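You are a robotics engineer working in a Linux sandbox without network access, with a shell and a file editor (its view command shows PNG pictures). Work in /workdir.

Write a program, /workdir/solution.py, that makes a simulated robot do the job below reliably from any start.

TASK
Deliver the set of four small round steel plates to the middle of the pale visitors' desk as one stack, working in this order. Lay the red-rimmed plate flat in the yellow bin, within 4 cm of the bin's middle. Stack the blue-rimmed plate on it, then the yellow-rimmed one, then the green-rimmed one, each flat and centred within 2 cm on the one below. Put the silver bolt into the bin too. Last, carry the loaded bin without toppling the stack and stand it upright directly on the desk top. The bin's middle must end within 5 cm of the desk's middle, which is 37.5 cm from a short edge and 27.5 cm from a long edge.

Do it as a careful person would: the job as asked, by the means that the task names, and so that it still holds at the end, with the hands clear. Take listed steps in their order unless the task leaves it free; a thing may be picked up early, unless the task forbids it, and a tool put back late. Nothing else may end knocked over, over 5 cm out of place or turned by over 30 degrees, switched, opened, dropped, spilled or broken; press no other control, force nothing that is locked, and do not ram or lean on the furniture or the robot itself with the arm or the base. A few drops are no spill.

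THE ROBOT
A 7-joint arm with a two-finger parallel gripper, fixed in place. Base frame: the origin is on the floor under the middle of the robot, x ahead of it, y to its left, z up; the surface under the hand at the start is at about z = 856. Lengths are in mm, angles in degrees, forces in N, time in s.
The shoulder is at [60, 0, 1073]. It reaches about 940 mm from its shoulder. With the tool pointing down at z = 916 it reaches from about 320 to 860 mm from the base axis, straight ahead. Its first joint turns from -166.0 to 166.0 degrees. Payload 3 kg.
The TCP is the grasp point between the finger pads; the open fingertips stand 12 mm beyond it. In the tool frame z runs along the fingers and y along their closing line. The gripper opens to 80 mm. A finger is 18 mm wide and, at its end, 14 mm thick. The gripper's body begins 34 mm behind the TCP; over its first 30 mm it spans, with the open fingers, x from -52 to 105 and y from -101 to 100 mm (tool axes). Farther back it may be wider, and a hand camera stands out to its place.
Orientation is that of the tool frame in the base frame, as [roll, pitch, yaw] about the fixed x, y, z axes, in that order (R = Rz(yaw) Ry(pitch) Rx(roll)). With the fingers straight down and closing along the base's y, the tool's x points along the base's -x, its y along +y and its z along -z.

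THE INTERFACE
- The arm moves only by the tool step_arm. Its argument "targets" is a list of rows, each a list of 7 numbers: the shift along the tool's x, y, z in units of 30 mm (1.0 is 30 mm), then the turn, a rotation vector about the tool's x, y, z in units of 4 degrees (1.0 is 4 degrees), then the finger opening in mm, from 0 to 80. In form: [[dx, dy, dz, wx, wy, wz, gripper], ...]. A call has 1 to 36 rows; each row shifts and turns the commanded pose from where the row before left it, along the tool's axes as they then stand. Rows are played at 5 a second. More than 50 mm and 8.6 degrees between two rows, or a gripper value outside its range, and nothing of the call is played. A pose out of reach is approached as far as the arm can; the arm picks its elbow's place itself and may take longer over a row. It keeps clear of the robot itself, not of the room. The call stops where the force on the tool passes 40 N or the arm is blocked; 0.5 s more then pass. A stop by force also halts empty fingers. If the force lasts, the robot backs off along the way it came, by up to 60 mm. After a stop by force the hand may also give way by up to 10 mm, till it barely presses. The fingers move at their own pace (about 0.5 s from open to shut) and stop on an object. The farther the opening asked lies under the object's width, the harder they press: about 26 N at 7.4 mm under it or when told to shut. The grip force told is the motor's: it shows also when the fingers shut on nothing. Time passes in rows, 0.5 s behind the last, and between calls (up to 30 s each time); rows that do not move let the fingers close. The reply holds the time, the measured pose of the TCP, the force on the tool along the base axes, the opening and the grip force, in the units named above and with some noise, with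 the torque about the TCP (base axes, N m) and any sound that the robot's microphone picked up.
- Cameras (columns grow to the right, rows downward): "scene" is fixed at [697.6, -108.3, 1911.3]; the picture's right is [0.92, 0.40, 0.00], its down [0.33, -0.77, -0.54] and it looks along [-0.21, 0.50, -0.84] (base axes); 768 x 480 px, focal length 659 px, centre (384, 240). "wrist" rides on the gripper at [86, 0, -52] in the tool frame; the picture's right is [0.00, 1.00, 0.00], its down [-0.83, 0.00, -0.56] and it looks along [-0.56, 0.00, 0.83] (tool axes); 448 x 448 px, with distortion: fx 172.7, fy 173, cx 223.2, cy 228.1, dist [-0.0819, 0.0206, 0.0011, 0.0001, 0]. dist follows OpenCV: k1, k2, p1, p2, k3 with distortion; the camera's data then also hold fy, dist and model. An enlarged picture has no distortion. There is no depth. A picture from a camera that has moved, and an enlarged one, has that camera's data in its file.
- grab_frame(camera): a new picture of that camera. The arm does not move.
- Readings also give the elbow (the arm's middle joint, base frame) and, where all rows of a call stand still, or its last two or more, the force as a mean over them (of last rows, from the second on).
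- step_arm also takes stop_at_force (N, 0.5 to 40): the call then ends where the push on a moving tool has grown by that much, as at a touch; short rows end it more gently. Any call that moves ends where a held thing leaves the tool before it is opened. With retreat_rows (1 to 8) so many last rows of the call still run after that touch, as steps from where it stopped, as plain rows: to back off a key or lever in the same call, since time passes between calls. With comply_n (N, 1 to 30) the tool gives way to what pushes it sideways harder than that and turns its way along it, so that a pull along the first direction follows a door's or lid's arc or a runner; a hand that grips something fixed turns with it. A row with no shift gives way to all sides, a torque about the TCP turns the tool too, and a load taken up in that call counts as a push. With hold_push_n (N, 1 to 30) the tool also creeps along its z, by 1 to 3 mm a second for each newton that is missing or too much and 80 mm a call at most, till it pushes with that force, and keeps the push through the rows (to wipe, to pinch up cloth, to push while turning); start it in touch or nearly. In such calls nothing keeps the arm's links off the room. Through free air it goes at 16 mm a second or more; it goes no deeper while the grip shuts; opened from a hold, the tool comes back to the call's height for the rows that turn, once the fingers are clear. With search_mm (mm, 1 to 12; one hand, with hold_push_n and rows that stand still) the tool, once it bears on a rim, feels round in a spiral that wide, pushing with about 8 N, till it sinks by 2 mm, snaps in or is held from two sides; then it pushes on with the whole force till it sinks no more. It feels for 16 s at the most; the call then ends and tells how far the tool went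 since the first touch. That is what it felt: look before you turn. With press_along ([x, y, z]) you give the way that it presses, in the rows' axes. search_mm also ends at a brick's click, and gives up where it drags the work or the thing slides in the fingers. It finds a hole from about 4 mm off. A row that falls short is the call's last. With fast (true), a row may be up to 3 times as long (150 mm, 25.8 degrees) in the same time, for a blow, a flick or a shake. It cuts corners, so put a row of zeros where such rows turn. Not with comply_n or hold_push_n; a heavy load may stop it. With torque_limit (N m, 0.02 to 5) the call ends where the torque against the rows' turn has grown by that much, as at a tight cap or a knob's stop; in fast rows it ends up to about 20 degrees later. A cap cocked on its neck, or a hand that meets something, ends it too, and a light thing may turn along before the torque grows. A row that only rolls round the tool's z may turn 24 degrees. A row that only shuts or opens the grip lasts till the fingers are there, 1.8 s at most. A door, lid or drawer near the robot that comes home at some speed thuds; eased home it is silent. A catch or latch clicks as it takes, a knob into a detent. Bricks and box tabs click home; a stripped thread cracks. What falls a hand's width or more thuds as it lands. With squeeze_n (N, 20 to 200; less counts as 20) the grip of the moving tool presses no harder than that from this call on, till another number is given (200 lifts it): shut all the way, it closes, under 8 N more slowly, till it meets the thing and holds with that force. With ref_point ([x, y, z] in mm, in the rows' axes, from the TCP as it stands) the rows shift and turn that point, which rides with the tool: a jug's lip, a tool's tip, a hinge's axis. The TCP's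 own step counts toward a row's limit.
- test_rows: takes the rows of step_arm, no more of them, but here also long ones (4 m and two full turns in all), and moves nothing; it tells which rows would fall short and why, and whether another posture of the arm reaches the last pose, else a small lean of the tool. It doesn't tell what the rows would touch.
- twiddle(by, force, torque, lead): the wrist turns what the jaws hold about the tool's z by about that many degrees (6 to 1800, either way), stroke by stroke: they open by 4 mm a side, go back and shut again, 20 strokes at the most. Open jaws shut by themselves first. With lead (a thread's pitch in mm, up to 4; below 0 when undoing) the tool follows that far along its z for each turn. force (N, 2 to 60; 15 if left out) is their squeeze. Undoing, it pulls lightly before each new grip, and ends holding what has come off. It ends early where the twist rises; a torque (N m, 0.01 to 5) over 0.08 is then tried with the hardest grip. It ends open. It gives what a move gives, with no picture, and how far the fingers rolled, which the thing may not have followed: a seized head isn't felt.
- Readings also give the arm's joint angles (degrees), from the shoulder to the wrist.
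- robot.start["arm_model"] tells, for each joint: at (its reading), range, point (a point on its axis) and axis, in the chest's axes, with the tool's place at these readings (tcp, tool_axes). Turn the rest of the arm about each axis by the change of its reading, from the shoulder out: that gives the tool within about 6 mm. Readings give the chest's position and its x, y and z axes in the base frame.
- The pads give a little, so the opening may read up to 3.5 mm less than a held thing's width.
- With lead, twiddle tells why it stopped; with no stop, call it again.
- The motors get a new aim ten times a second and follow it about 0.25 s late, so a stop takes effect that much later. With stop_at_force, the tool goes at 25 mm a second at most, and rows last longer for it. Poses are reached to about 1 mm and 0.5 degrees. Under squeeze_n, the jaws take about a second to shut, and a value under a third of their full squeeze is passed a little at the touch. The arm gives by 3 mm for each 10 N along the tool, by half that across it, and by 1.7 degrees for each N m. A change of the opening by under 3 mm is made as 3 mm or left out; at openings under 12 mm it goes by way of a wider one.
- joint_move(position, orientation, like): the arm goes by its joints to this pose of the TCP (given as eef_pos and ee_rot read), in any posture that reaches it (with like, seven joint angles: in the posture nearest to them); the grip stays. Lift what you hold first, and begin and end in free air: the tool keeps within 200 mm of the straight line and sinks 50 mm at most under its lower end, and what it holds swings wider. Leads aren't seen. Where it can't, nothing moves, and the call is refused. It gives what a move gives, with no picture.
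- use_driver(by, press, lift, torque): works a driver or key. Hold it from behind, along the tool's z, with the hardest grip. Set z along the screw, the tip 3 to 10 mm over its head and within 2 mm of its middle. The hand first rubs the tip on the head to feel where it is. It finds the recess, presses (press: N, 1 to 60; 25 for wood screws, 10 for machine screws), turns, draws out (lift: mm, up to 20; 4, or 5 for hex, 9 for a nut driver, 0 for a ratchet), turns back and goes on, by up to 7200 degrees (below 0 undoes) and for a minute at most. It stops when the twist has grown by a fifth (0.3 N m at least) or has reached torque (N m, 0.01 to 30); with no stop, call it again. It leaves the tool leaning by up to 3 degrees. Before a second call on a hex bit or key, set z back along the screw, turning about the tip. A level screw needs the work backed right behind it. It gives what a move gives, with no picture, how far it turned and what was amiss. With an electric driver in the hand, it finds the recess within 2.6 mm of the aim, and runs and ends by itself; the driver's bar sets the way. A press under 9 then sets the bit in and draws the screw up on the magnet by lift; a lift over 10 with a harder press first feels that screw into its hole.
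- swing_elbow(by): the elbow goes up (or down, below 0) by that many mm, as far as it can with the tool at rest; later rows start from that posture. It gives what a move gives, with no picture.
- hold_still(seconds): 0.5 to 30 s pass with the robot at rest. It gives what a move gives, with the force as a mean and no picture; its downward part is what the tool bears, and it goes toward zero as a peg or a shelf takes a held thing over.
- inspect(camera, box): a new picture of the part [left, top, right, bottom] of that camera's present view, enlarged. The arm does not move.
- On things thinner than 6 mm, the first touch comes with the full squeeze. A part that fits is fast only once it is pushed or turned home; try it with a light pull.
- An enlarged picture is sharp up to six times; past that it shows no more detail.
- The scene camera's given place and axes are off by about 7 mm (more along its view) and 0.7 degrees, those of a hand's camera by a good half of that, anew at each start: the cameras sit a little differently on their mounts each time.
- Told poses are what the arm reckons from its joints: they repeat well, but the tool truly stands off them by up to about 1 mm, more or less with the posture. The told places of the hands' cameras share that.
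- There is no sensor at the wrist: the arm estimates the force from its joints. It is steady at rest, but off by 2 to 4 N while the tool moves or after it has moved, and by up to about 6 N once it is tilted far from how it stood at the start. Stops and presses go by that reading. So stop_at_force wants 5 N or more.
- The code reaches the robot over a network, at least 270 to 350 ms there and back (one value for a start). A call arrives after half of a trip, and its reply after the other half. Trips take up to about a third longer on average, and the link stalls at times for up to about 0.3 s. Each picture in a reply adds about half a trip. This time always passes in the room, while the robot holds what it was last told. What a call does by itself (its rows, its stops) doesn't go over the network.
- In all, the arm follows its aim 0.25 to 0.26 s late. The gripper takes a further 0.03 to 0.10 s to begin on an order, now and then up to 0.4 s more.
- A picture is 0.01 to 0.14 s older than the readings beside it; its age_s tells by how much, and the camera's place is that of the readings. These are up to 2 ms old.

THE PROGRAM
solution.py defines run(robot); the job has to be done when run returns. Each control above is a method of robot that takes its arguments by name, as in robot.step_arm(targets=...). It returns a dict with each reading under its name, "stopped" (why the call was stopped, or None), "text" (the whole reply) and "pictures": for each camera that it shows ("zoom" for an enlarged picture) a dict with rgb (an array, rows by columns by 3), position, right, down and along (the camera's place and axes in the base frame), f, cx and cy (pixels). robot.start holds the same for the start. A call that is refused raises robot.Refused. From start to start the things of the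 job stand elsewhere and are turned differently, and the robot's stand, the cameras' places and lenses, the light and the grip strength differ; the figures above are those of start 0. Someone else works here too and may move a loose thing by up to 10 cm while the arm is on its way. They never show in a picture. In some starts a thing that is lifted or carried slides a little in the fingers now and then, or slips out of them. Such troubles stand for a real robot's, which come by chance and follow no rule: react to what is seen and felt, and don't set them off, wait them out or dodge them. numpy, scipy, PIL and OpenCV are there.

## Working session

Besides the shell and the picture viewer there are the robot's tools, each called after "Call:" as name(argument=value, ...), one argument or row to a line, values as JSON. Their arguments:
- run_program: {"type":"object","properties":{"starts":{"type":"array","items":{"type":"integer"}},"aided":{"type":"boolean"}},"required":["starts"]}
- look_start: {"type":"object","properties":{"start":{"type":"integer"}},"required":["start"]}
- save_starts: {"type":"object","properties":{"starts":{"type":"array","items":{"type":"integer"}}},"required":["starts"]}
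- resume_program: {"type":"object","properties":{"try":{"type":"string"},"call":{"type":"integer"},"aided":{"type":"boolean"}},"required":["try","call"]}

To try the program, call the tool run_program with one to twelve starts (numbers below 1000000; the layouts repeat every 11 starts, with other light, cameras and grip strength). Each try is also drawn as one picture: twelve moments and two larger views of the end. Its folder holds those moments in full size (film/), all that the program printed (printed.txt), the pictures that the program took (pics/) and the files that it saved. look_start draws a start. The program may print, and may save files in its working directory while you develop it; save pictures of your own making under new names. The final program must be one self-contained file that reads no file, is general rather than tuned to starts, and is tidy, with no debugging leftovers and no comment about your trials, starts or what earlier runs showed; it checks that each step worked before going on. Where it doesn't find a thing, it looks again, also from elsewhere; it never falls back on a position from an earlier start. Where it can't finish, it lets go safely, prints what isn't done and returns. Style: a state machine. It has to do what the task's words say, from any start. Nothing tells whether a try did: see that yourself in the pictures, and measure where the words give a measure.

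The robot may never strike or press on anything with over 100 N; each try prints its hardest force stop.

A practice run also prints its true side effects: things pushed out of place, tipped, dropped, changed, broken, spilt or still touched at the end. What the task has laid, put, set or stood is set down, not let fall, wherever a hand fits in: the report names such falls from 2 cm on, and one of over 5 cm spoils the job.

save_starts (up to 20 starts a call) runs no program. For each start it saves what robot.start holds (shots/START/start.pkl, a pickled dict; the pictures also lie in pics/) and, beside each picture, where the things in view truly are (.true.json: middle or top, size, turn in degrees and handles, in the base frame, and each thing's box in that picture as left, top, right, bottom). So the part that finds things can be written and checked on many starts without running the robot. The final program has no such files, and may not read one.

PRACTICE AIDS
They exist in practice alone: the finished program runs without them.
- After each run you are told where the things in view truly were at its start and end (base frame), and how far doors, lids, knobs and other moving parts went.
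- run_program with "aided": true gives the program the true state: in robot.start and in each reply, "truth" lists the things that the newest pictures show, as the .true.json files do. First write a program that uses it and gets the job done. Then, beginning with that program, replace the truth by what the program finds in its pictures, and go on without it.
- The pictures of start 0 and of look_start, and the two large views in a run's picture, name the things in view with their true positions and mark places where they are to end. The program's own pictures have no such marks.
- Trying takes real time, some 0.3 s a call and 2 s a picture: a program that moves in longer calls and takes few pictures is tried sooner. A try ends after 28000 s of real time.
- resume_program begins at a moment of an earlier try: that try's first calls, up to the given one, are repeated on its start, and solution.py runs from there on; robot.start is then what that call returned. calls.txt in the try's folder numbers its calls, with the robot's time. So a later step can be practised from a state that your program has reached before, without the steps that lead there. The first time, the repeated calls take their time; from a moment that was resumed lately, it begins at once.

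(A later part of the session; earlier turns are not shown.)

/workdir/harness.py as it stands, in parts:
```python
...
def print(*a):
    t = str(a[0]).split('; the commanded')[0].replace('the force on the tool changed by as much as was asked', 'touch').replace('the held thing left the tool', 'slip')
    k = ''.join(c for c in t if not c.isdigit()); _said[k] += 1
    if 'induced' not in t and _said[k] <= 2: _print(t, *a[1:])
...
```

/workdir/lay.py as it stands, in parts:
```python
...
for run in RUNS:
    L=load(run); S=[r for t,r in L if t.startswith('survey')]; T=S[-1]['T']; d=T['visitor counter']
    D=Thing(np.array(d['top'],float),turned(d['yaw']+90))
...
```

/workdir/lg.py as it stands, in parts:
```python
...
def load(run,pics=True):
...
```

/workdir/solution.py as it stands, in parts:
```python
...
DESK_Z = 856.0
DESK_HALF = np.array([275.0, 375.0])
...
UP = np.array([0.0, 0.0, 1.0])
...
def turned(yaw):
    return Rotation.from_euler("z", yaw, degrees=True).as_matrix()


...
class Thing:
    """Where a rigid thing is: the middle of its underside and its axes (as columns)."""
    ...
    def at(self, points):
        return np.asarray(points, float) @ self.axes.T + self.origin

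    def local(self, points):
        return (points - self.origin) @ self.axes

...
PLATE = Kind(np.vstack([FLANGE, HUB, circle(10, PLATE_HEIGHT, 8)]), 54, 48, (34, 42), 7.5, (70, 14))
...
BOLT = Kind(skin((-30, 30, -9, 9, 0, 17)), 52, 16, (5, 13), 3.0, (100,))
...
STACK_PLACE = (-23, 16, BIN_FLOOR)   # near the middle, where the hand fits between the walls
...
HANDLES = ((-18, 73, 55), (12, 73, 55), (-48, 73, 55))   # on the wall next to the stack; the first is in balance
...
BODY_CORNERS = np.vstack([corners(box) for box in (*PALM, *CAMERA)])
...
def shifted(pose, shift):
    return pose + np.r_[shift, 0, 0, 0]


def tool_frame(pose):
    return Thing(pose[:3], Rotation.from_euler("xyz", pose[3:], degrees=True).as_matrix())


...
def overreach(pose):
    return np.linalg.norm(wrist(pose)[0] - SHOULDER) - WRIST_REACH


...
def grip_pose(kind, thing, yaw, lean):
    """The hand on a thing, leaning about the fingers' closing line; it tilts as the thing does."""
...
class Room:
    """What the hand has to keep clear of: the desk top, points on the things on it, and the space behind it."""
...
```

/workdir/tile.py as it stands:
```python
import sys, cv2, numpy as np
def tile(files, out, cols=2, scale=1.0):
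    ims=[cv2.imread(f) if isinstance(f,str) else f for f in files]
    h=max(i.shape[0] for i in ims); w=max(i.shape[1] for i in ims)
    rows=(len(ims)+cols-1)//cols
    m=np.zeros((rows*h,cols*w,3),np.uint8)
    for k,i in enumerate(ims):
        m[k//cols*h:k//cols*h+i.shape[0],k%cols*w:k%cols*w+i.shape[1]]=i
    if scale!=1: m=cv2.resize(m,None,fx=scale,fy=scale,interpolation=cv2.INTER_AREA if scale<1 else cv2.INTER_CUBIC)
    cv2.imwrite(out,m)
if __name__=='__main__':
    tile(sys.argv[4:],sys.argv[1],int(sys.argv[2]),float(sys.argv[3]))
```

View /workdir/runs/042_start121/film.png

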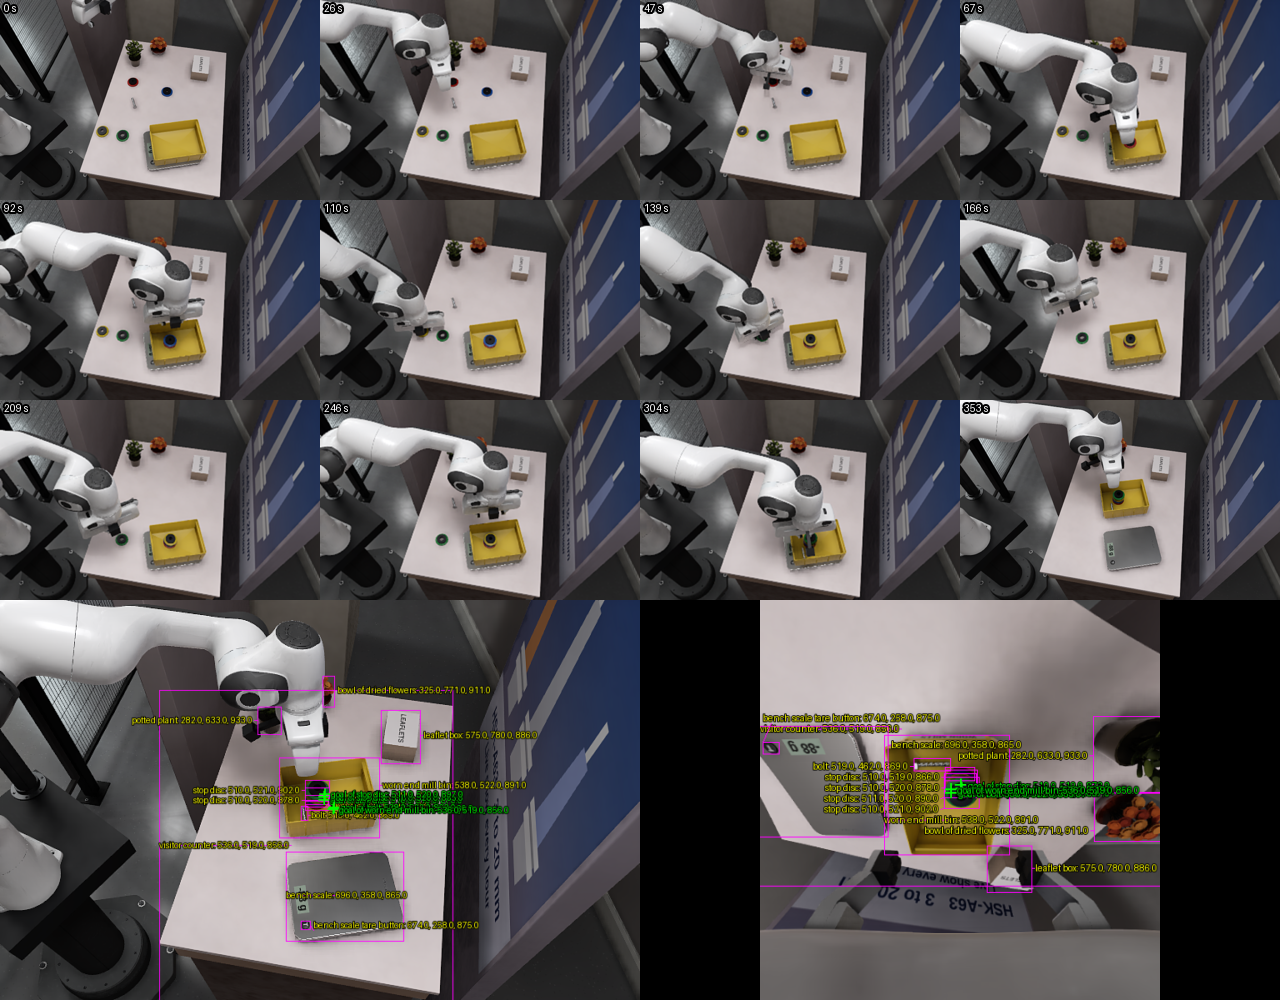

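```bash
cd /workdir && cat exp_head.py | head -60; echo ------; grep -n -i tare runs/00[3-7]*/printed.txt | cut -c1-400 | head -20; echo -----; cat harness.py; ls; python3 - <<'E'
import json,glob
f=sorted(glob.glob('shots/*/pics/*scene.true.json'))[:1]
for x in f:
    d=json.load(open(x))
    for t in (d if isinstance(d,list) else d.get('things',d)):
        if 'scale' in str(t) or 'bin' in str(t): print(t)
E
```

```text
import numpy as np, pickle
from scipy.spatial.transform import Rotation as Ro

def rot(r): return Ro.from_euler('xyz', r['ee_rot'], degrees=True).as_matrix()
def down(yaw, pitch=0): return Ro.from_euler('xyz', [180,0,yaw], degrees=True).as_matrix() @ Ro.from_euler('y', pitch, degrees=True).as_matrix()
u = np.array([.7071, -.7071]); v = np.array([.7071, .7071])

def run(robot):
    st = {'r': robot.start, 'p': np.array(robot.start['eef_pos']), 'R': rot(robot.start)}
    log = []
    def keep(name, r):
        log.append((name, r)); return r
    def near(r, name, p):
        c = [t for t in r['truth'] if t['name'] == name]
        if not c: return None
        t = min(c, key=lambda t: np.linalg.norm(np.array(t['centre'])[:len(p)] - p))
        return (t['centre'], t.get('tilt', t.get('now')), t.get('yaw'))
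    def move(p, R, g=80, step=40, still=0, **kw):
        p = np.array(p, float); p0 = st['p']; R0 = st['R']
        rv = Ro.from_matrix(R0.T @ R).as_rotvec(degrees=True)
        n = int(max(1, np.ceil(np.linalg.norm(p - p0) / step), np.ceil(np.linalg.norm(rv) / kw.pop('turn', 8))))
        rows = []
        for i in range(n):
            Ri = R0 @ Ro.from_rotvec(rv * i / n, degrees=True).as_matrix()
            rows.append([*(Ri.T @ (p - p0) / n / 30), *(rv / n / 4), g])
        rows += [[0]*6+[g]]*still
        for k in range(0, len(rows), 36):
            r = robot.step_arm(targets=[[float(v) for v in x] for x in rows[k:k+36]], **kw)
            if r['stopped']: break
        st['r'] = r; st['p'] = p; st['R'] = R
        e = Ro.from_matrix(rot(r) @ R.T).as_rotvec(degrees=True)
        print(r['time'], 'to', p.round(1), 'err', (np.array(r['eef_pos']) - p).round(1), e.round(1), 'F', r['force'], r['torque'], 'gap', r['finger_gap'], r['grasp_force'], (r['stopped'] or '')[:60], r.get('sound', ''))
        if 'truth' in r: print('      disc', near(r, 'stop disc', p), 'bin', near(r, 'worn end mill bin', p), 'tare', near(r, 'bench scale tare button', p))
        if r['stopped']:
            st['p'] = np.array(r['eef_pos']); st['R'] = rot(r)
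        return r
    try:
        body(robot, st, keep, move)
    finally:
        pickle.dump(log, open('log.pkl', 'wb'))

------
runs/003_start0/printed.txt:46:[{'name': 'stop disc', 'centre': [614.0, 425.0, 872.0], 'size': [54.0, 54.0, 12.0], 'yaw': -108.0, 'tilt': 23, 'foot_top_z': [852.0, 892.0]}, {'name': 'mill bin', 'top': [692.0, 354.0, 879.0], 'size': [136.0, 186.0], 'yaw': -45.0}, {'name': 'stop disc', 'centre': [515.0, 582.0, 862.0], 'size': [54.0, 54.0, 12.0], 'yaw': -4.0, 'tilt': 0, 'foot_top_z': [856.0, 868.0]},
runs/004_start0/printed.txt:2:      disc ([496.0, 282.0, 862.0], 0, 147.0) bin ([709.0, 371.0, 910.0], 1, -45.0) tare ([674.0, 258.0, 875.0], 0.2, None)
runs/004_start0/printed.txt:4:      disc ([496.0, 282.0, 862.0], 0, 147.0) bin ([709.0, 371.0, 910.0], 1, -45.0) tare ([674.0, 258.0, 875.0], 0.2, None)
runs/004_start0/printed.txt:6:      disc ([496.0, 282.0, 862.0], 0, 147.0) bin ([709.0, 371.0, 910.0], 1, -45.0) tare ([674.0, 258.0, 875.0], 0.2, None)
runs/004_start0/printed.txt:8:      disc ([496.0, 282.0, 862.0], 0, 148.0) bin ([709.0, 371.0, 910.0], 1, -45.0) tare ([674.0, 258.0, 875.0], 0.2, None)
runs/004_start0/printed.txt:10:      disc ([496.0, 282.0, 872.0], 0, 148.0) bin ([709.0, 371.0, 910.0], 1, -45.0) tare ([674.0, 258.0, 875.0], 0.2, None)
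runs/004_start0/printed.txt:12:      disc ([495.0, 281.0, 862.0], 0, 148.0) bin ([709.0, 371.0, 910.0], 1, -45.0) tare ([674.0, 258.0, 875.0], 0.2, None)
runs/004_start0/printed.txt:14:      disc ([495.0, 281.0, 862.0], 0, 148.0) bin ([709.0, 371.0, 910.0], 1, -45.0) tare ([674.0, 258.0, 875.0], 0.2, None)
runs/004_start0/printed.txt:16:      disc ([495.0, 281.0, 862.0], 0, 148.0) bin ([709.0, 371.0, 910.0], 1, -45.0) tare ([674.0, 258.0, 875.0], 0.2, None)
runs/004_start0/printed.txt:18:      disc ([495.0, 281.0, 862.0], 0, 148.0) bin ([709.0, 371.0, 910.0], 1, -45.0) tare ([674.0, 258.0, 875.0], 0.2, None)
runs/004_start0/printed.txt:20:      disc ([496.0, 281.0, 872.0], 0, 148.0) bin ([709.0, 371.0, 910.0], 1, -45.0) tare ([674.0, 258.0, 875.0], 0.2, None)
runs/004_start0/printed.txt:22:      disc ([496.0, 281.0, 863.0], 0, 148.0) bin ([709.0, 371.0, 910.0], 1, -45.0) tare ([674.0, 258.0, 875.0], 0.2, None)
runs/004_start0/printed.txt:24:      disc ([495.0, 281.0, 862.0], 0, 148.0) bin ([709.0, 371.0, 910.0], 1, -45.0) tare ([674.0, 258.0, 875.0], 0.2, None)
runs/004_start0/printed.txt:26:      disc ([495.0, 281.0, 862.0], 0, 148.0) bin ([709.0, 371.0, 910.0], 1, -45.0) tare ([674.0, 258.0, 875.0], 0.2, None)
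runs/004_start0/printed.txt:28:      disc ([496.0, 281.0, 862.0], 0, 148.0) bin ([709.0, 371.0, 910.0], 1, -45.0) tare ([674.0, 258.0, 875.0], 0.2, None)
runs/004_start0/printed.txt:30:      disc ([496.0, 281.0, 870.0], 0, 149.0) bin ([709.0, 371.0, 910.0], 1, -45.0) tare ([674.0, 258.0, 875.0], 0.2, None)
runs/004_start0/printed.txt:32:      disc ([496.0, 281.0, 862.0], 0, 149.0) bin ([709.0, 371.0, 910.0], 1, -45.0) tare ([674.0, 258.0, 875.0], 0.2, None)
runs/004_start0/printed.txt:34:      disc ([496.0, 281.0, 862.0], 0, 149.0) bin ([709.0, 371.0, 910.0], 1, -45.0) tare ([674.0, 258.0, 875.0], 0.2, None)
runs/004_start0/printed.txt:36:      disc ([496.0, 281.0, 862.0], 0, 149.0) bin ([709.0, 371.0, 910.0], 1, -45.0) tare ([674.0, 258.0, 875.0], 0.2, None)
runs/004_start0/printed.txt:38:      disc ([495.0, 281.0, 862.0], 0, 149.0) bin ([709.0, 371.0, 910.0], 1, -45.0) tare ([674.0, 258.0, 875.0], 0.2, None)
-----


# ======== development only
import pickle, time, traceback
LOG, NOTES = [], []
class Recorder:
    def __init__(s, robot): s.r = robot; s.start = robot.start; s.Refused = robot.Refused; LOG.append(('start', {}, robot.start)); s.tag = ''
    def __getattr__(s, n):
        def call(**kw):
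            r = getattr(s.r, n)(**kw); LOG.append((n + ':' + s.tag, kw, r)); return r
        return call
def _spy(name, fmt):
    f = globals()[name]
    def g(*a, **k):
        r = f(*a, **k); NOTES.append('    %s %s' % (name, fmt(a, r))); return r
    globals()[name] = g
def _t(t): return None if t is None else (t.origin.round(1).tolist(), round(t.yaw), round(float(t.tilt), 1))
_spy('fit_leaning_plate', lambda a, r: (a[1].colour, len(a[0]), _t(r[0]), r[1]))
_spy('best_fit', lambda a, r: (a[1].colour, len(a[0]), _t(r[0]), r[1]))
_spy('fit_bin', lambda a, r: (len(a[0]), _t(r[0]), r[1]))
_spy('fit_bolt', lambda a, r: _t(r))
_spy('bolt_guesses', lambda a, r: np.round(r).tolist())
_print = print
_said = Counter()
def print(*a):
    t = str(a[0]).split('; the commanded')[0].replace('the force on the tool changed by as much as was asked', 'touch').replace('the held thing left the tool', 'slip')
    k = ''.join(c for c in t if not c.isdigit()); _said[k] += 1
    if 'induced' not in t and _said[k] <= 2: _print(t, *a[1:])
def run(robot):
    rec = Recorder(robot); job = Job(rec); seq = []
    for st in State:
        if st is State.END: continue
        def w(st=st, f=getattr(job, st.value)):
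            rec.tag = st.value + '_' + job.name; t0 = time.process_time()
            NOTES.append('%6.1f call %d %s %s pose %s gap %.1f' % (job.arm.reading['time'], len(LOG) - 1, st.value, job.name, job.arm.pose.round().astype(int).tolist(), job.arm.gap))
            if st.value in ('search', 'survey', 'give_up', 'drag', 'set_down', 'turn_over'): seq.append({'search': '?', 'drag': '~', 'set_down': '_'}.get(st.value, st.value) + job.name[:3])
            try: return f()
            except Trouble as e: NOTES.append('  TROUBLE %s at %s' % (e, job.arm.pose.round().astype(int).tolist())); raise
        setattr(job, st.value, w)
    globals().get('HOOK', lambda j: 0)(job)
    try: job.run(); print(round(job.arm.reading['time']), 's', *seq[1:])
    except Exception: print(traceback.format_exc()[-900:])
    finally:
        open('notes.txt', 'w').write('\n'.join(NOTES))
        if True:
            for tag, kw, r in LOG:
                for c in r.get('pictures', {}).values(): c['rgb'] = None
            pickle.dump(LOG, open('log.pkl', 'wb'))
aided.py
aided2.py
aided_lib.py
boltdata.py
build.sh
dev.py
ed.py
exp1.py
exp2.py
exp3.py
exp_head.py
exp_lib.py
final_v1.py
geo.py
harness.py
hook_drop.py
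hook_resume.py
lay.py
lg.py
old
pics
pp.py
replay.py
runs
shots
show.py
solution.py
src
src_before_tidy
start0
stats.py
t1.py
t10.py
t11.py
t12.py
t13.py
t14.py
t2.py
t3.py
t4.py
t5.py
t6.py
t7.py
t8.py
t9.py
t_desk.py
tile.py
{'name': 'mill bin', 'top': [709.0, 371.0, 879.0], 'size': [136.0, 186.0], 'yaw': -45.0}
{'name': 'worn end mill bin', 'centre': [709.0, 371.0, 910.0], 'size': [150.0, 200.0, 70.0], 'yaw': -45.0, 'tilt': 1, 'foot_top_z': [874.0, 946.0], 'handles': [[640.0, 302.0, 911.0]], 'box': [436, 280, 590, 413]}
```

```bash
cd /workdir && python3 - <<'E'
import pickle,glob
for d in sorted(glob.glob('runs/041_*'))[:11]:
    try: L=pickle.load(open(d+'/log.pkl','rb'))
    except Exception as e: print(d,e); continue
    last=None; out=[]
    for i,(tag,kw,r) in enumerate(L):
        for t in r.get('truth',[]) or []:
            if 'tare' in t['name']:
                v=t.get('now')
                if v!=last: out.append(f"{r['time']:.0f}s {tag.split(':')[-1]}={v}"); last=v
    print(d, out)
L=pickle.load(open(sorted(glob.glob('runs/041_*'))[0]+'/log.pkl','rb'))
for tag,kw,r in L:
    for t in r.get('truth',[]) or []:
        if 'scale' in t['name']: print(t)
    else:
        if any('tare' in t['name'] for t in r.get('truth',[]) or []): break
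E
```

```text
runs/041_start107 ['7s survey_desk=0.2', '58s set_down_red=0.8', '91s set_down_blue=1.4', '119s set_down_yellow=1.7', '147s set_down_green=2.0', '243s carry_bin_bin=0.7', '250s carry_bin_bin=-0.0']Traceback (most recent call last):
  File "<stdin>", line 10, in <module>
KeyError: 'time'
```

```bash
cd /workdir && ls runs/042_start112/pics | wc -l; ls runs/042_start112/pics | head -8; cat runs/042_start112/pics/$(ls runs/042_start112/pics | grep json | sed -n 3p); cat /tmp/seq.py; head -30 runs/042_start112/calls.txt | cut -c1-200
```

```text
114
000_scene.json
000_scene.png
000_wrist.json
000_wrist.png
002_wrist.json
002_wrist.png
005_wrist.json
005_wrist.png
{"position": [328.2, 394.0, 1248.8], "right": [-0.4344, 0.9007, 0.0026], "down": [0.745, 0.3577, 0.5631], "along": [0.5063, 0.2465, -0.8264], "f": 172.7, "cx": 223.2, "cy": 228.1, "fy": 173.0, "dist": [-0.0819, 0.0206, 0.0011, 0.0001, 0], "model": "radial", "age_s": 0.131}import sys,glob,cv2,numpy as np
sys.path.insert(0,'/workdir')
from tile import tile
run,a,b,kind,every,cols,size=sys.argv[1],float(sys.argv[2]),float(sys.argv[3]),sys.argv[4],int(sys.argv[5]),int(sys.argv[6]),int(sys.argv[7])
T={int(l.split()[0]):float(l.split()[1]) for l in open(f'runs/{run}/calls.txt')}
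F=sorted(glob.glob(f'runs/{run}/pics/*_{kind}.png'),key=lambda f:int(f.split('/')[-1].split('_')[0]))
ims=[]
for f in F:
    n=int(f.split('/')[-1].split('_')[0]); t=T.get(n,0)
    if a<=t<=b:
        im=cv2.resize(cv2.imread(f),(size,size),interpolation=cv2.INTER_AREA); cv2.putText(im,f'{n} {t:.0f}s',(2,11),0,.4,(255,0,255),1); ims.append(im)
tile(ims[::every],'/tmp/t.png',cols,1.0); print(len(ims))
1 4.0 s step_arm
2 4.3 s grab_frame
3 8.7 s step_arm
4 9.0 s grab_frame
5 11.9 s step_arm
6 14.6 s joint_move
7 14.9 s grab_frame
8 21.9 s step_arm
9 23.9 s joint_move
10 24.3 s grab_frame
11 30.6 s step_arm
12 30.9 s grab_frame
13 31.4 s inspect
14 34.9 s step_arm
15 35.2 s grab_frame
16 35.7 s inspect
17 39.1 s step_arm
18 39.4 s grab_frame
19 39.9 s inspect
20 43.5 s step_arm
21 45.1 s step_arm
22 45.5 s grab_frame
23 47.3 s step_arm
24 47.6 s grab_frame
25 48.8 s step_arm
26 50.5 s step_arm
27 51.7 s step_arm
28 57.4 s step_arm
29 58.8 s step_arm
30 60.0 s step_arm
```

```bash
cd /workdir && cat > /tmp/disp.py <<'E'
import sys,glob,json,cv2,numpy as np
sys.path.insert(0,'/workdir')
from tile import tile
run=sys.argv[1]; btn=np.array([float(sys.argv[2]),float(sys.argv[3]),875.]); every=int(sys.argv[4])
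T={int(l.split()[0]):float(l.split()[1]) for l in open(f'runs/{run}/calls.txt')}
u=np.array([.7071,-.7071,0]); v=np.array([.7071,.7071,0])
a,b=np.meshgrid(np.arange(-130,30,.5),np.arange(40,-35,-.5))
P=btn+a[...,None]*u+b[...,None]*v
ims=[]
for f in sorted(glob.glob(f'runs/{run}/pics/*_wrist.png'))+sorted(glob.glob(f'runs/{run}/pics/*_zoom.png')):
    c=json.load(open(f[:-3]+'json')); n=int(f.split('/')[-1].split('_')[0])
    R=np.array([c['right'],c['down'],c['along']]); X=(P-c['position'])@R.T
    if X[...,2].min()<20: continue
    K=np.array([[c['f'],0,c['cx']],[0,c.get('fy',c['f']),c['cy']],[0,0,1]])
    px,_=cv2.projectPoints(X.reshape(-1,3),np.zeros(3),np.zeros(3),K,np.array(c.get('dist',[0]*5),float))
    px=px.reshape(*a.shape,2).astype(np.float32); im=cv2.imread(f)
    if ((px>0)&(px<im.shape[0])).all(-1).mean()<.5: continue
    if (np.array(c['position'])-btn)@v>10 and n<140: continue
    o=cv2.remap(im,px,None,cv2.INTER_CUBIC); cv2.putText(o,f'{n} {T.get(n,0):.0f}s',(2,11),0,.4,(255,0,255),1); ims.append((n,o))
ims=[o for n,o in sorted(ims,key=lambda x:x[0])]
tile(ims[::every],'/tmp/t.png',4,1.0); print(len(ims))
E
python3 /tmp/disp.py 042_start112 689 173 1
```

```text
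23
```

View /tmp/t.png

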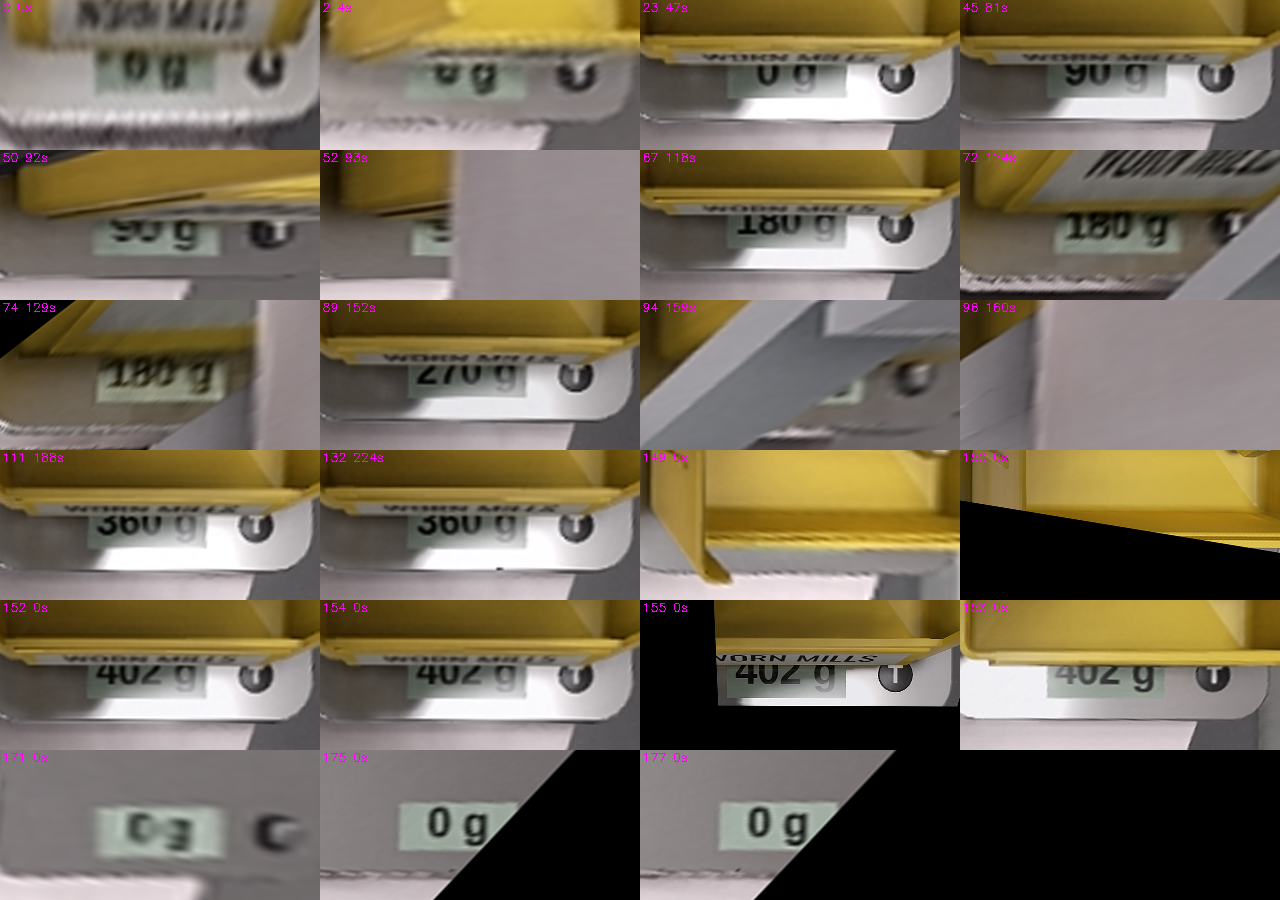

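```bash
cd /workdir && python3 /tmp/disp.py 042_start121 674 258 1; ls runs/042_start121/film
```

```text
43
00_0s.png
01_26s.png
02_47s.png
03_67s.png
04_92s.png
05_110s.png
06_139s.png
07_166s.png
08_209s.png
09_246s.png
10_304s.png
11_353s.png
```

View /tmp/t.png

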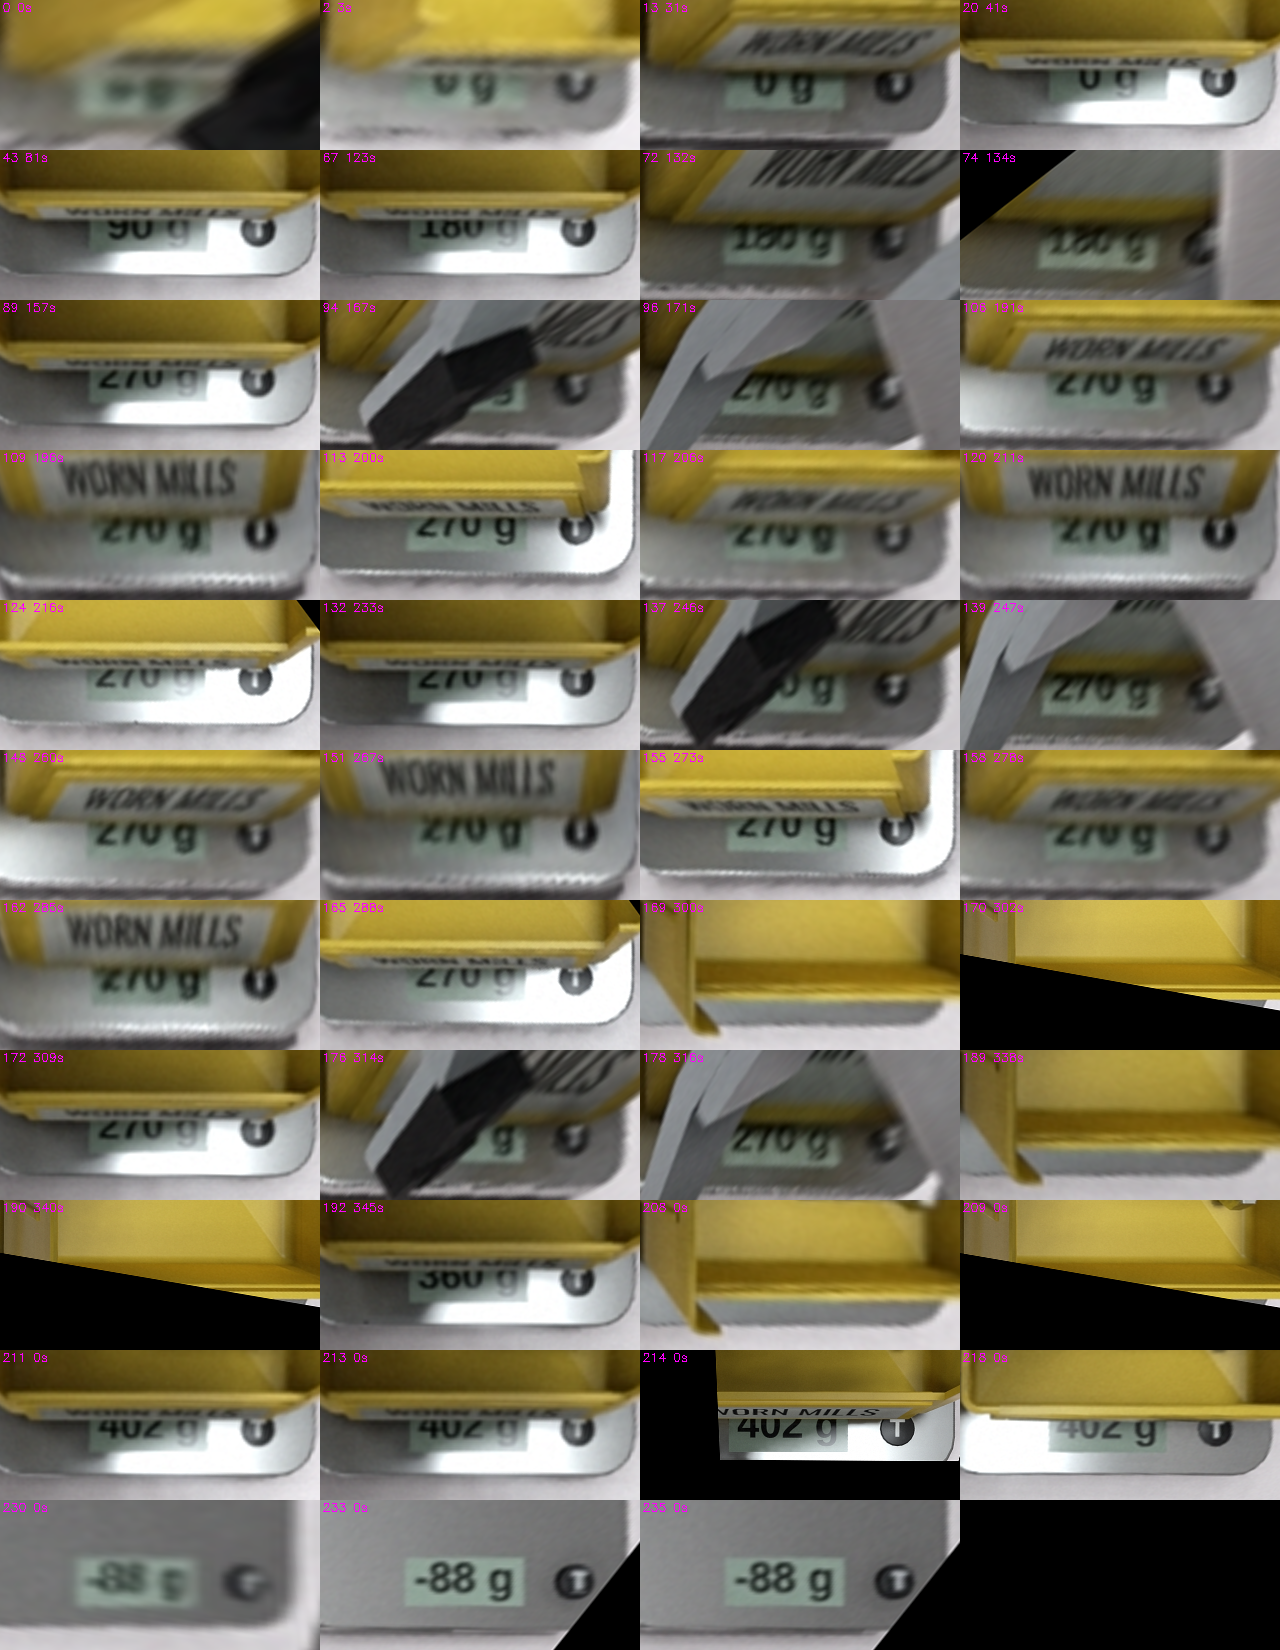

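```bash
cd /workdir && cat > /tmp/fin.py <<'E'
import sys,glob,json,cv2,numpy as np
sys.path.insert(0,'/workdir')
from tile import tile
ims=[]
for d in sorted(sum([glob.glob(f'runs/{r}_*') for r in sys.argv[1:]],[])):
    f=sorted(glob.glob(d+'/film/*.png'))[-1]
    W=sorted(glob.glob(d+'/pics/*_wrist.png'),key=lambda f:int(f.split('/')[-1].split('_')[0]))
    im=cv2.imread(W[-1])[60:260,0:200]
    im=cv2.resize(cv2.rotate(im,cv2.ROTATE_180),(260,260),interpolation=cv2.INTER_CUBIC)
    cv2.putText(im,d[5:],(2,14),0,.5,(255,0,255),1); ims.append(im)
tile(ims,'/tmp/t.png',6,1.0)
E
python3 /tmp/fin.py 041 042
```

```text
(no output)
```

View /tmp/t.png

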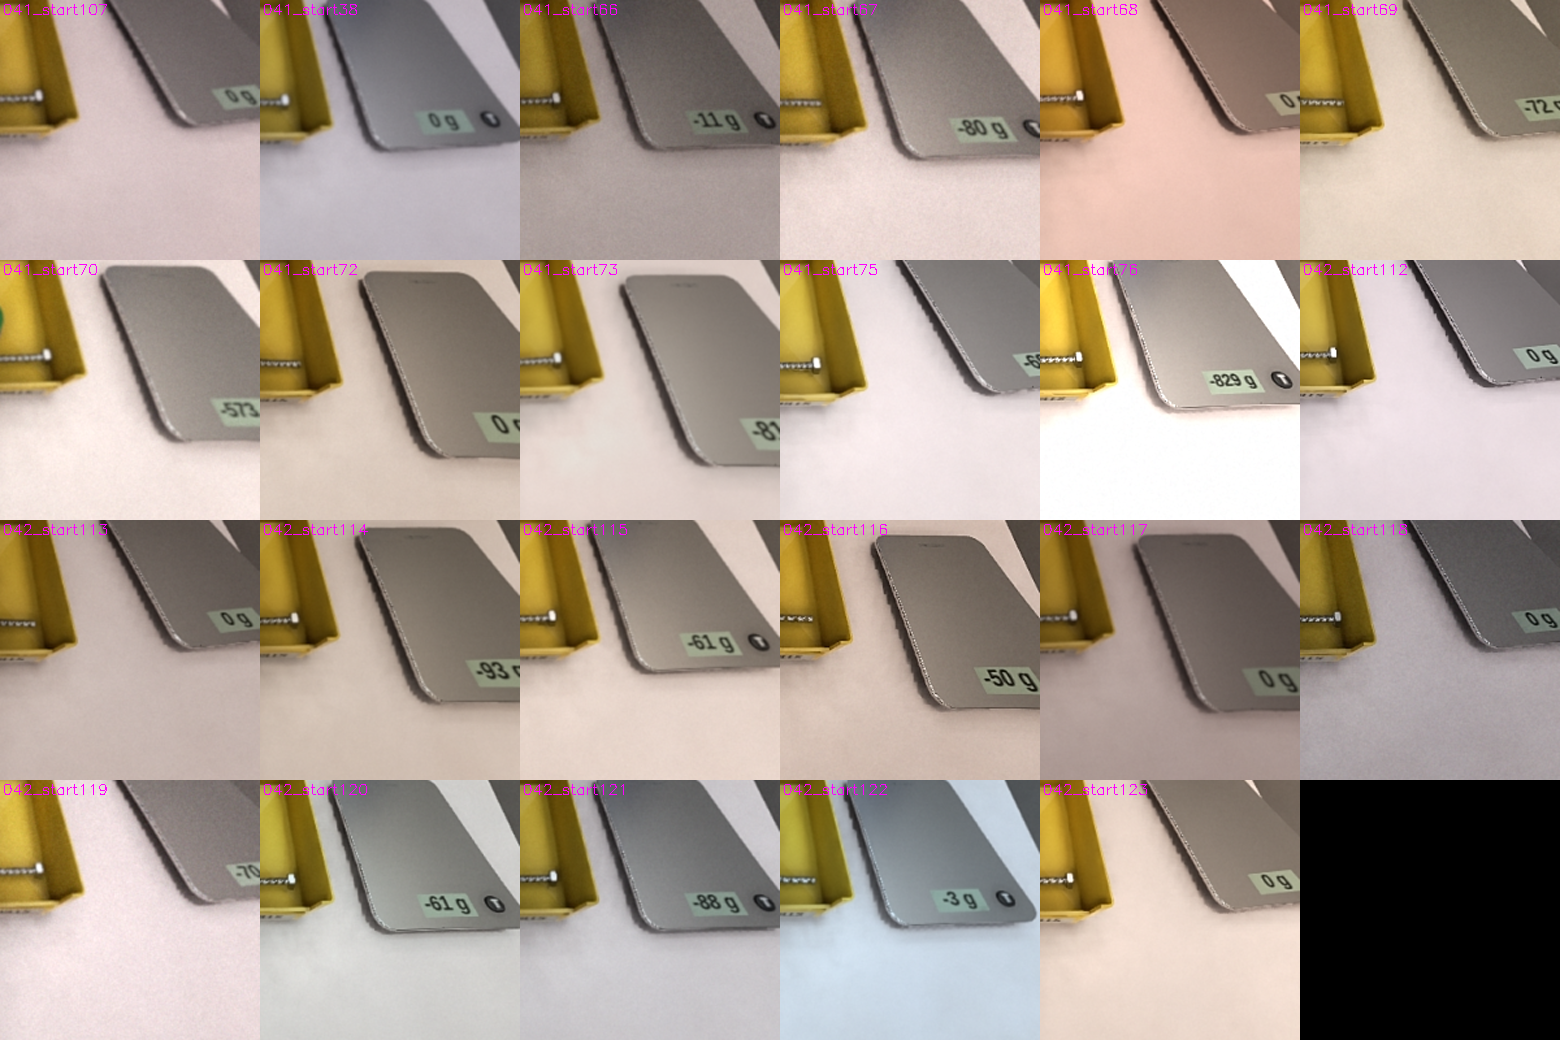

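```bash
cd /workdir && cp solution.py final_v2.py && cp -r src src_v2 && cat > /tmp/reach.py <<'E'
import sys,glob,json,numpy as np
sys.path.insert(0,'/workdir')
from final_v2 import *
seen={}
for f in sorted(glob.glob('shots/*/pics/*scene.true.json')):
    d=json.load(open(f)); d=d if isinstance(d,list) else d.get('things',d)
    n=int(f.split('/')[1])%11
    b=[t for t in d if t['name']=='worn end mill bin']; c=[t for t in d if t['name']=='visitor counter']
    if b and c and n not in seen: seen[n]=(b[0],c[0])
for n,(b,c) in sorted(seen.items()):
    desk=Thing(np.array([*c['top'][:2],DESK_Z]),turned(c['yaw']+90))
    out=[]
    for sh in (0,10):
        tray=Thing(np.array([*b['centre'][:2],875.]),turned(b['yaw']+90)); tray.origin=tray.at([sh,0,0])
        room=Room(desk,np.array([[0,0,0.]]))
        ps=[grip_pose(PLATE,Thing(tray.at(STACK_PLACE)+36*UP,np.eye(3)),tray.yaw+90,0),
            grip_pose(BOLT,Thing(tray.at([-55,-30,4]),np.eye(3)),tray.yaw+270,0),
            grip_pose(replace(PLATE,tips=-12),Thing(tray.at(HANDLES[0]),tray.axes),tray.yaw+180,0)]
        out.append([(round(overreach(p)),round(overreach(shifted(p,60*UP))),round(DESK_HALF[0]+50-desk.local(tool_frame(p).at(BODY_CORNERS))[:,0].max())) for p in ps])
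    print(n,b['centre'],b['yaw'],out)
E
python3 /tmp/reach.py; for d in runs/041_start{107,38,66,67,68,69}; do grep -n "fit_bin\|inspect desk\|approach red" $d/notes.txt | sed -n 5,12p | cut -c1-100; echo; done
```

```text
0 [709.0, 371.0, 910.0] -45.0 [[(-65, -56, 152), (-86, -80, 169), (-73, -64, 203)], [(-55, -46, 142), (-76, -71, 160), (-63, -54, 194)]]
1 [668.0, 341.0, 910.0] -45.0 [[(-115, -105, 154), (-136, -129, 171), (-123, -114, 206)], [(-106, -96, 145), (-126, -120, 162), (-113, -104, 196)]]
2 [724.0, 286.0, 910.0] -45.0 [[(-90, -81, 128), (-105, -99, 145), (-105, -95, 179)], [(-81, -72, 119), (-96, -90, 136), (-95, -86, 170)]]
3 [751.0, 329.0, 910.0] -45.0 [[(-48, -39, 133), (-64, -59, 150), (-60, -51, 184)], [(-39, -30, 123), (-55, -50, 140), (-51, -42, 174)]]
4 [669.0, 295.0, 910.0] -45.0 [[(-136, -126, 173), (-153, -147, 191), (-147, -137, 225)], [(-127, -116, 164), (-144, -138, 181), (-138, -128, 215)]]
5 [669.0, 269.0, 910.0] -45.0 [[(-147, -137, 154), (-162, -156, 171), (-161, -150, 205)], [(-138, -128, 144), (-153, -147, 161), (-151, -141, 196)]]
6 [631.0, 257.0, 910.0] -45.0 [[(-186, -175, 177), (-202, -195, 194), (-199, -188, 228)], [(-177, -166, 168), (-193, -186, 185), (-190, -179, 219)]]
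7 [659.0, 285.0, 910.0] -45.0 [[(-149, -139, 187), (-166, -160, 204), (-161, -151, 238)], [(-140, -130, 177), (-157, -150, 195), (-151, -141, 229)]]
8 [756.0, 253.0, 910.0] -45.0 [[(-73, -64, 130), (-84, -79, 147), (-91, -82, 182)], [(-64, -55, 121), (-75, -70, 138), (-81, -72, 172)]]
9 [728.0, 352.0, 910.0] -45.0 [[(-58, -49, 126), (-77, -71, 143), (-68, -59, 178)], [(-48, -39, 117), (-67, -62, 134), (-58, -49, 168)]]
10 [672.0, 337.0, 910.0] -45.0 [[(-114, -104, 152), (-134, -128, 170), (-122, -113, 204)], [(-104, -94, 143), (-124, -118, 160), (-112, -103, 194)]]
11:    fit_bin (4, ([754.4, 251.3, 872.4], 45, 0.6), 1452)
12:    fit_bin (4, ([760.7, 246.2, 856.0], 45, 0.0), 583)
13:    fit_bin (4, ([753.3, 252.3, 875.0], 46, 0.0), 1440)
16:  24.1 call 11 inspect desk pose [635, 502, 1057, 180, 0, 221] gap 80.0
17:    fit_bin (2, ([754.9, 252.7, 872.9], 45, 0.6), 838)
18:    fit_bin (2, ([757.5, 256.7, 856.0], 40, 0.0), 199)
19:    fit_bin (2, ([754.5, 252.7, 875.0], 45, 0.0), 840)
21:  32.7 call 17 approach red pose [701, 222, 1056, 180, 0, 226] gap 80.0

11:    fit_bin (4, ([669.0, 268.8, 871.7], 45, 0.9), 1432)
12:    fit_bin (4, ([672.8, 266.1, 856.0], 45, 0.0), 571)
13:    fit_bin (4, ([668.0, 270.3, 875.0], 45, 0.0), 1376)
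16:  25.6 call 11 inspect desk pose [539, 520, 1056, 180, 0, 227] gap 80.0
17:    fit_bin (2, ([670.1, 270.0, 872.2], 45, 0.8), 847)
18:    fit_bin (2, ([671.6, 273.4, 856.0], 40, 0.0), 185)
19:    fit_bin (2, ([669.4, 270.2, 875.0], 45, 0.0), 801)
21:  34.5 call 17 approach red pose [616, 241, 1055, 180, 0, 226] gap 80.0

11:    fit_bin (4, ([709.3, 369.1, 872.6], 45, 0.9), 1416)
12:    fit_bin (4, ([712.8, 366.8, 856.0], 45, 0.0), 573)
13:    fit_bin (4, ([708.5, 370.3, 875.0], 45, 0.0), 1413)
16:  27.9 call 12 inspect desk pose [411, 413, 1057, 180, 0, 230] gap 80.0
17:    fit_bin (2, ([709.9, 370.3, 872.9], 45, 0.8), 865)
18:    fit_bin (2, ([712.7, 374.5, 856.0], 40, 0.0), 195)
19:    fit_bin (2, ([709.1, 370.5, 875.0], 45, 0.0), 854)
21:  39.1 call 19 approach red pose [656, 341, 1056, 180, 0, 225] gap 80.0

11:    fit_bin (4, ([668.4, 337.1, 872.2], 45, 1.0), 1511)
12:    fit_bin (4, ([671.9, 334.1, 856.0], 45, 0.0), 596)
13:    fit_bin (4, ([667.5, 338.4, 875.0], 45, 0.0), 1504)
16:  25.7 call 11 inspect desk pose [607, 533, 1057, 180, 0, 225] gap 80.0
17:    fit_bin (2, ([669.0, 338.8, 873.3], 44, 0.9), 962)
18:    fit_bin (2, ([673.0, 343.0, 856.0], 38, 0.0), 186)
19:    fit_bin (2, ([668.3, 339.1, 875.0], 45, 0.0), 967)
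21:  34.1 call 17 approach red pose [615, 308, 1056, 180, 0, 226] gap 80.0

11:    fit_bin (4, ([725.1, 285.1, 873.3], 46, 0.4), 1356)
12:    fit_bin (4, ([734.4, 278.2, 856.0], 45, 0.0), 554)
13:    fit_bin (4, ([723.8, 286.0, 875.0], 46, 0.0), 1337)
16:  23.9 call 11 inspect desk pose [631, 507, 1056, 180, 0, 222] gap 79.9
17:    fit_bin (2, ([724.8, 285.5, 873.2], 45, 0.4), 886)
18:    fit_bin (2, ([727.7, 289.9, 856.0], 40, 0.0), 213)
19:    fit_bin (2, ([724.2, 285.5, 875.0], 45, 0.0), 886)
21:  35.3 call 18 approach red pose [672, 255, 1055, 180, 0, 226] gap 79.9

11:    fit_bin (4, ([750.3, 328.5, 873.8], 45, 0.5), 1394)
12:    fit_bin (4, ([758.8, 322.0, 856.0], 45, 0.0), 585)
13:    fit_bin (4, ([749.5, 329.2, 875.0], 45, 0.0), 1380)
16:  26.9 call 12 inspect desk pose [578, 400, 1056, 180, 0, 218] gap 80.0
17:    fit_bin (2, ([750.2, 329.4, 873.6], 45, 0.4), 893)
18:    fit_bin (2, ([751.8, 333.4, 856.0], 41, 0.0), 202)
19:    fit_bin (2, ([749.6, 329.4, 875.0], 45, 0.0), 896)
21:  35.7 call 18 approach red pose [697, 300, 1056, 180, 0, 226] gap 80.0
```

```bash
cd /workdir && cat ed.py && python3 - <<'E'
import pickle
L=pickle.load(open('runs/041_start107/log.pkl','rb'))
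done=set()
for tag,kw,r in L:
    for t in r.get('truth',[]) or []:
        if 'scale' in t['name'] and t['name'] not in done: done.add(t['name']); print(t)
E
grep -n "SCALE_HEIGHT" src/*.py
```

```text
def ed(f,*pairs):
    p='src/'+[x for x in __import__('os').listdir('src') if x.startswith(f)][0]; s=open(p).read()
    for a,b in zip(pairs[::2],pairs[1::2]):
        assert s.count(a)==1,(s.count(a),a); s=s.replace(a,b)
    open(p,'w').write(s)
{'name': 'bench scale', 'centre': [743.0, 240.0, 865.0], 'size': [170.0, 220.0, 18.0], 'yaw': -45.0, 'tilt': 0, 'foot_top_z': [856.0, 874.0]}
{'name': 'bench scale tare button', 'centre': [721.0, 140.0, 875.0], 'handles': [[721.0, 140.0, 876.0]], 'moves': 'slides', 'axis': [0.0, 0.0, -1.0], 'now': 0.2, 'shut_open': [0.0, 2.0]}
src/a_base.py:26:BIN_FLOOR, BIN_SILL, BIN_RIM, SCALE_HEIGHT = 4.0, 39.0, 70.0, 19.0
src/a_base.py:148:SCALE_BOX = (-128, 92, -85, 85, -SCALE_HEIGHT, 0)   # under the bin, as that first stands
src/c_find.py:44:            for height in (0, SCALE_HEIGHT)]
src/e_job.py:82:        return DESK_Z + SCALE_HEIGHT * (SCALE_BOX[0] < x < SCALE_BOX[1] and SCALE_BOX[2] < y < SCALE_BOX[3])
src/e_job.py:191:        for level in (DESK_Z, self.tray.origin[2] + BIN_FLOOR, DESK_Z + SCALE_HEIGHT):
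src/e_job.py:569:        height = DESK_Z + SCALE_HEIGHT * (self.tray.origin[2] > DESK_Z) + 13
```

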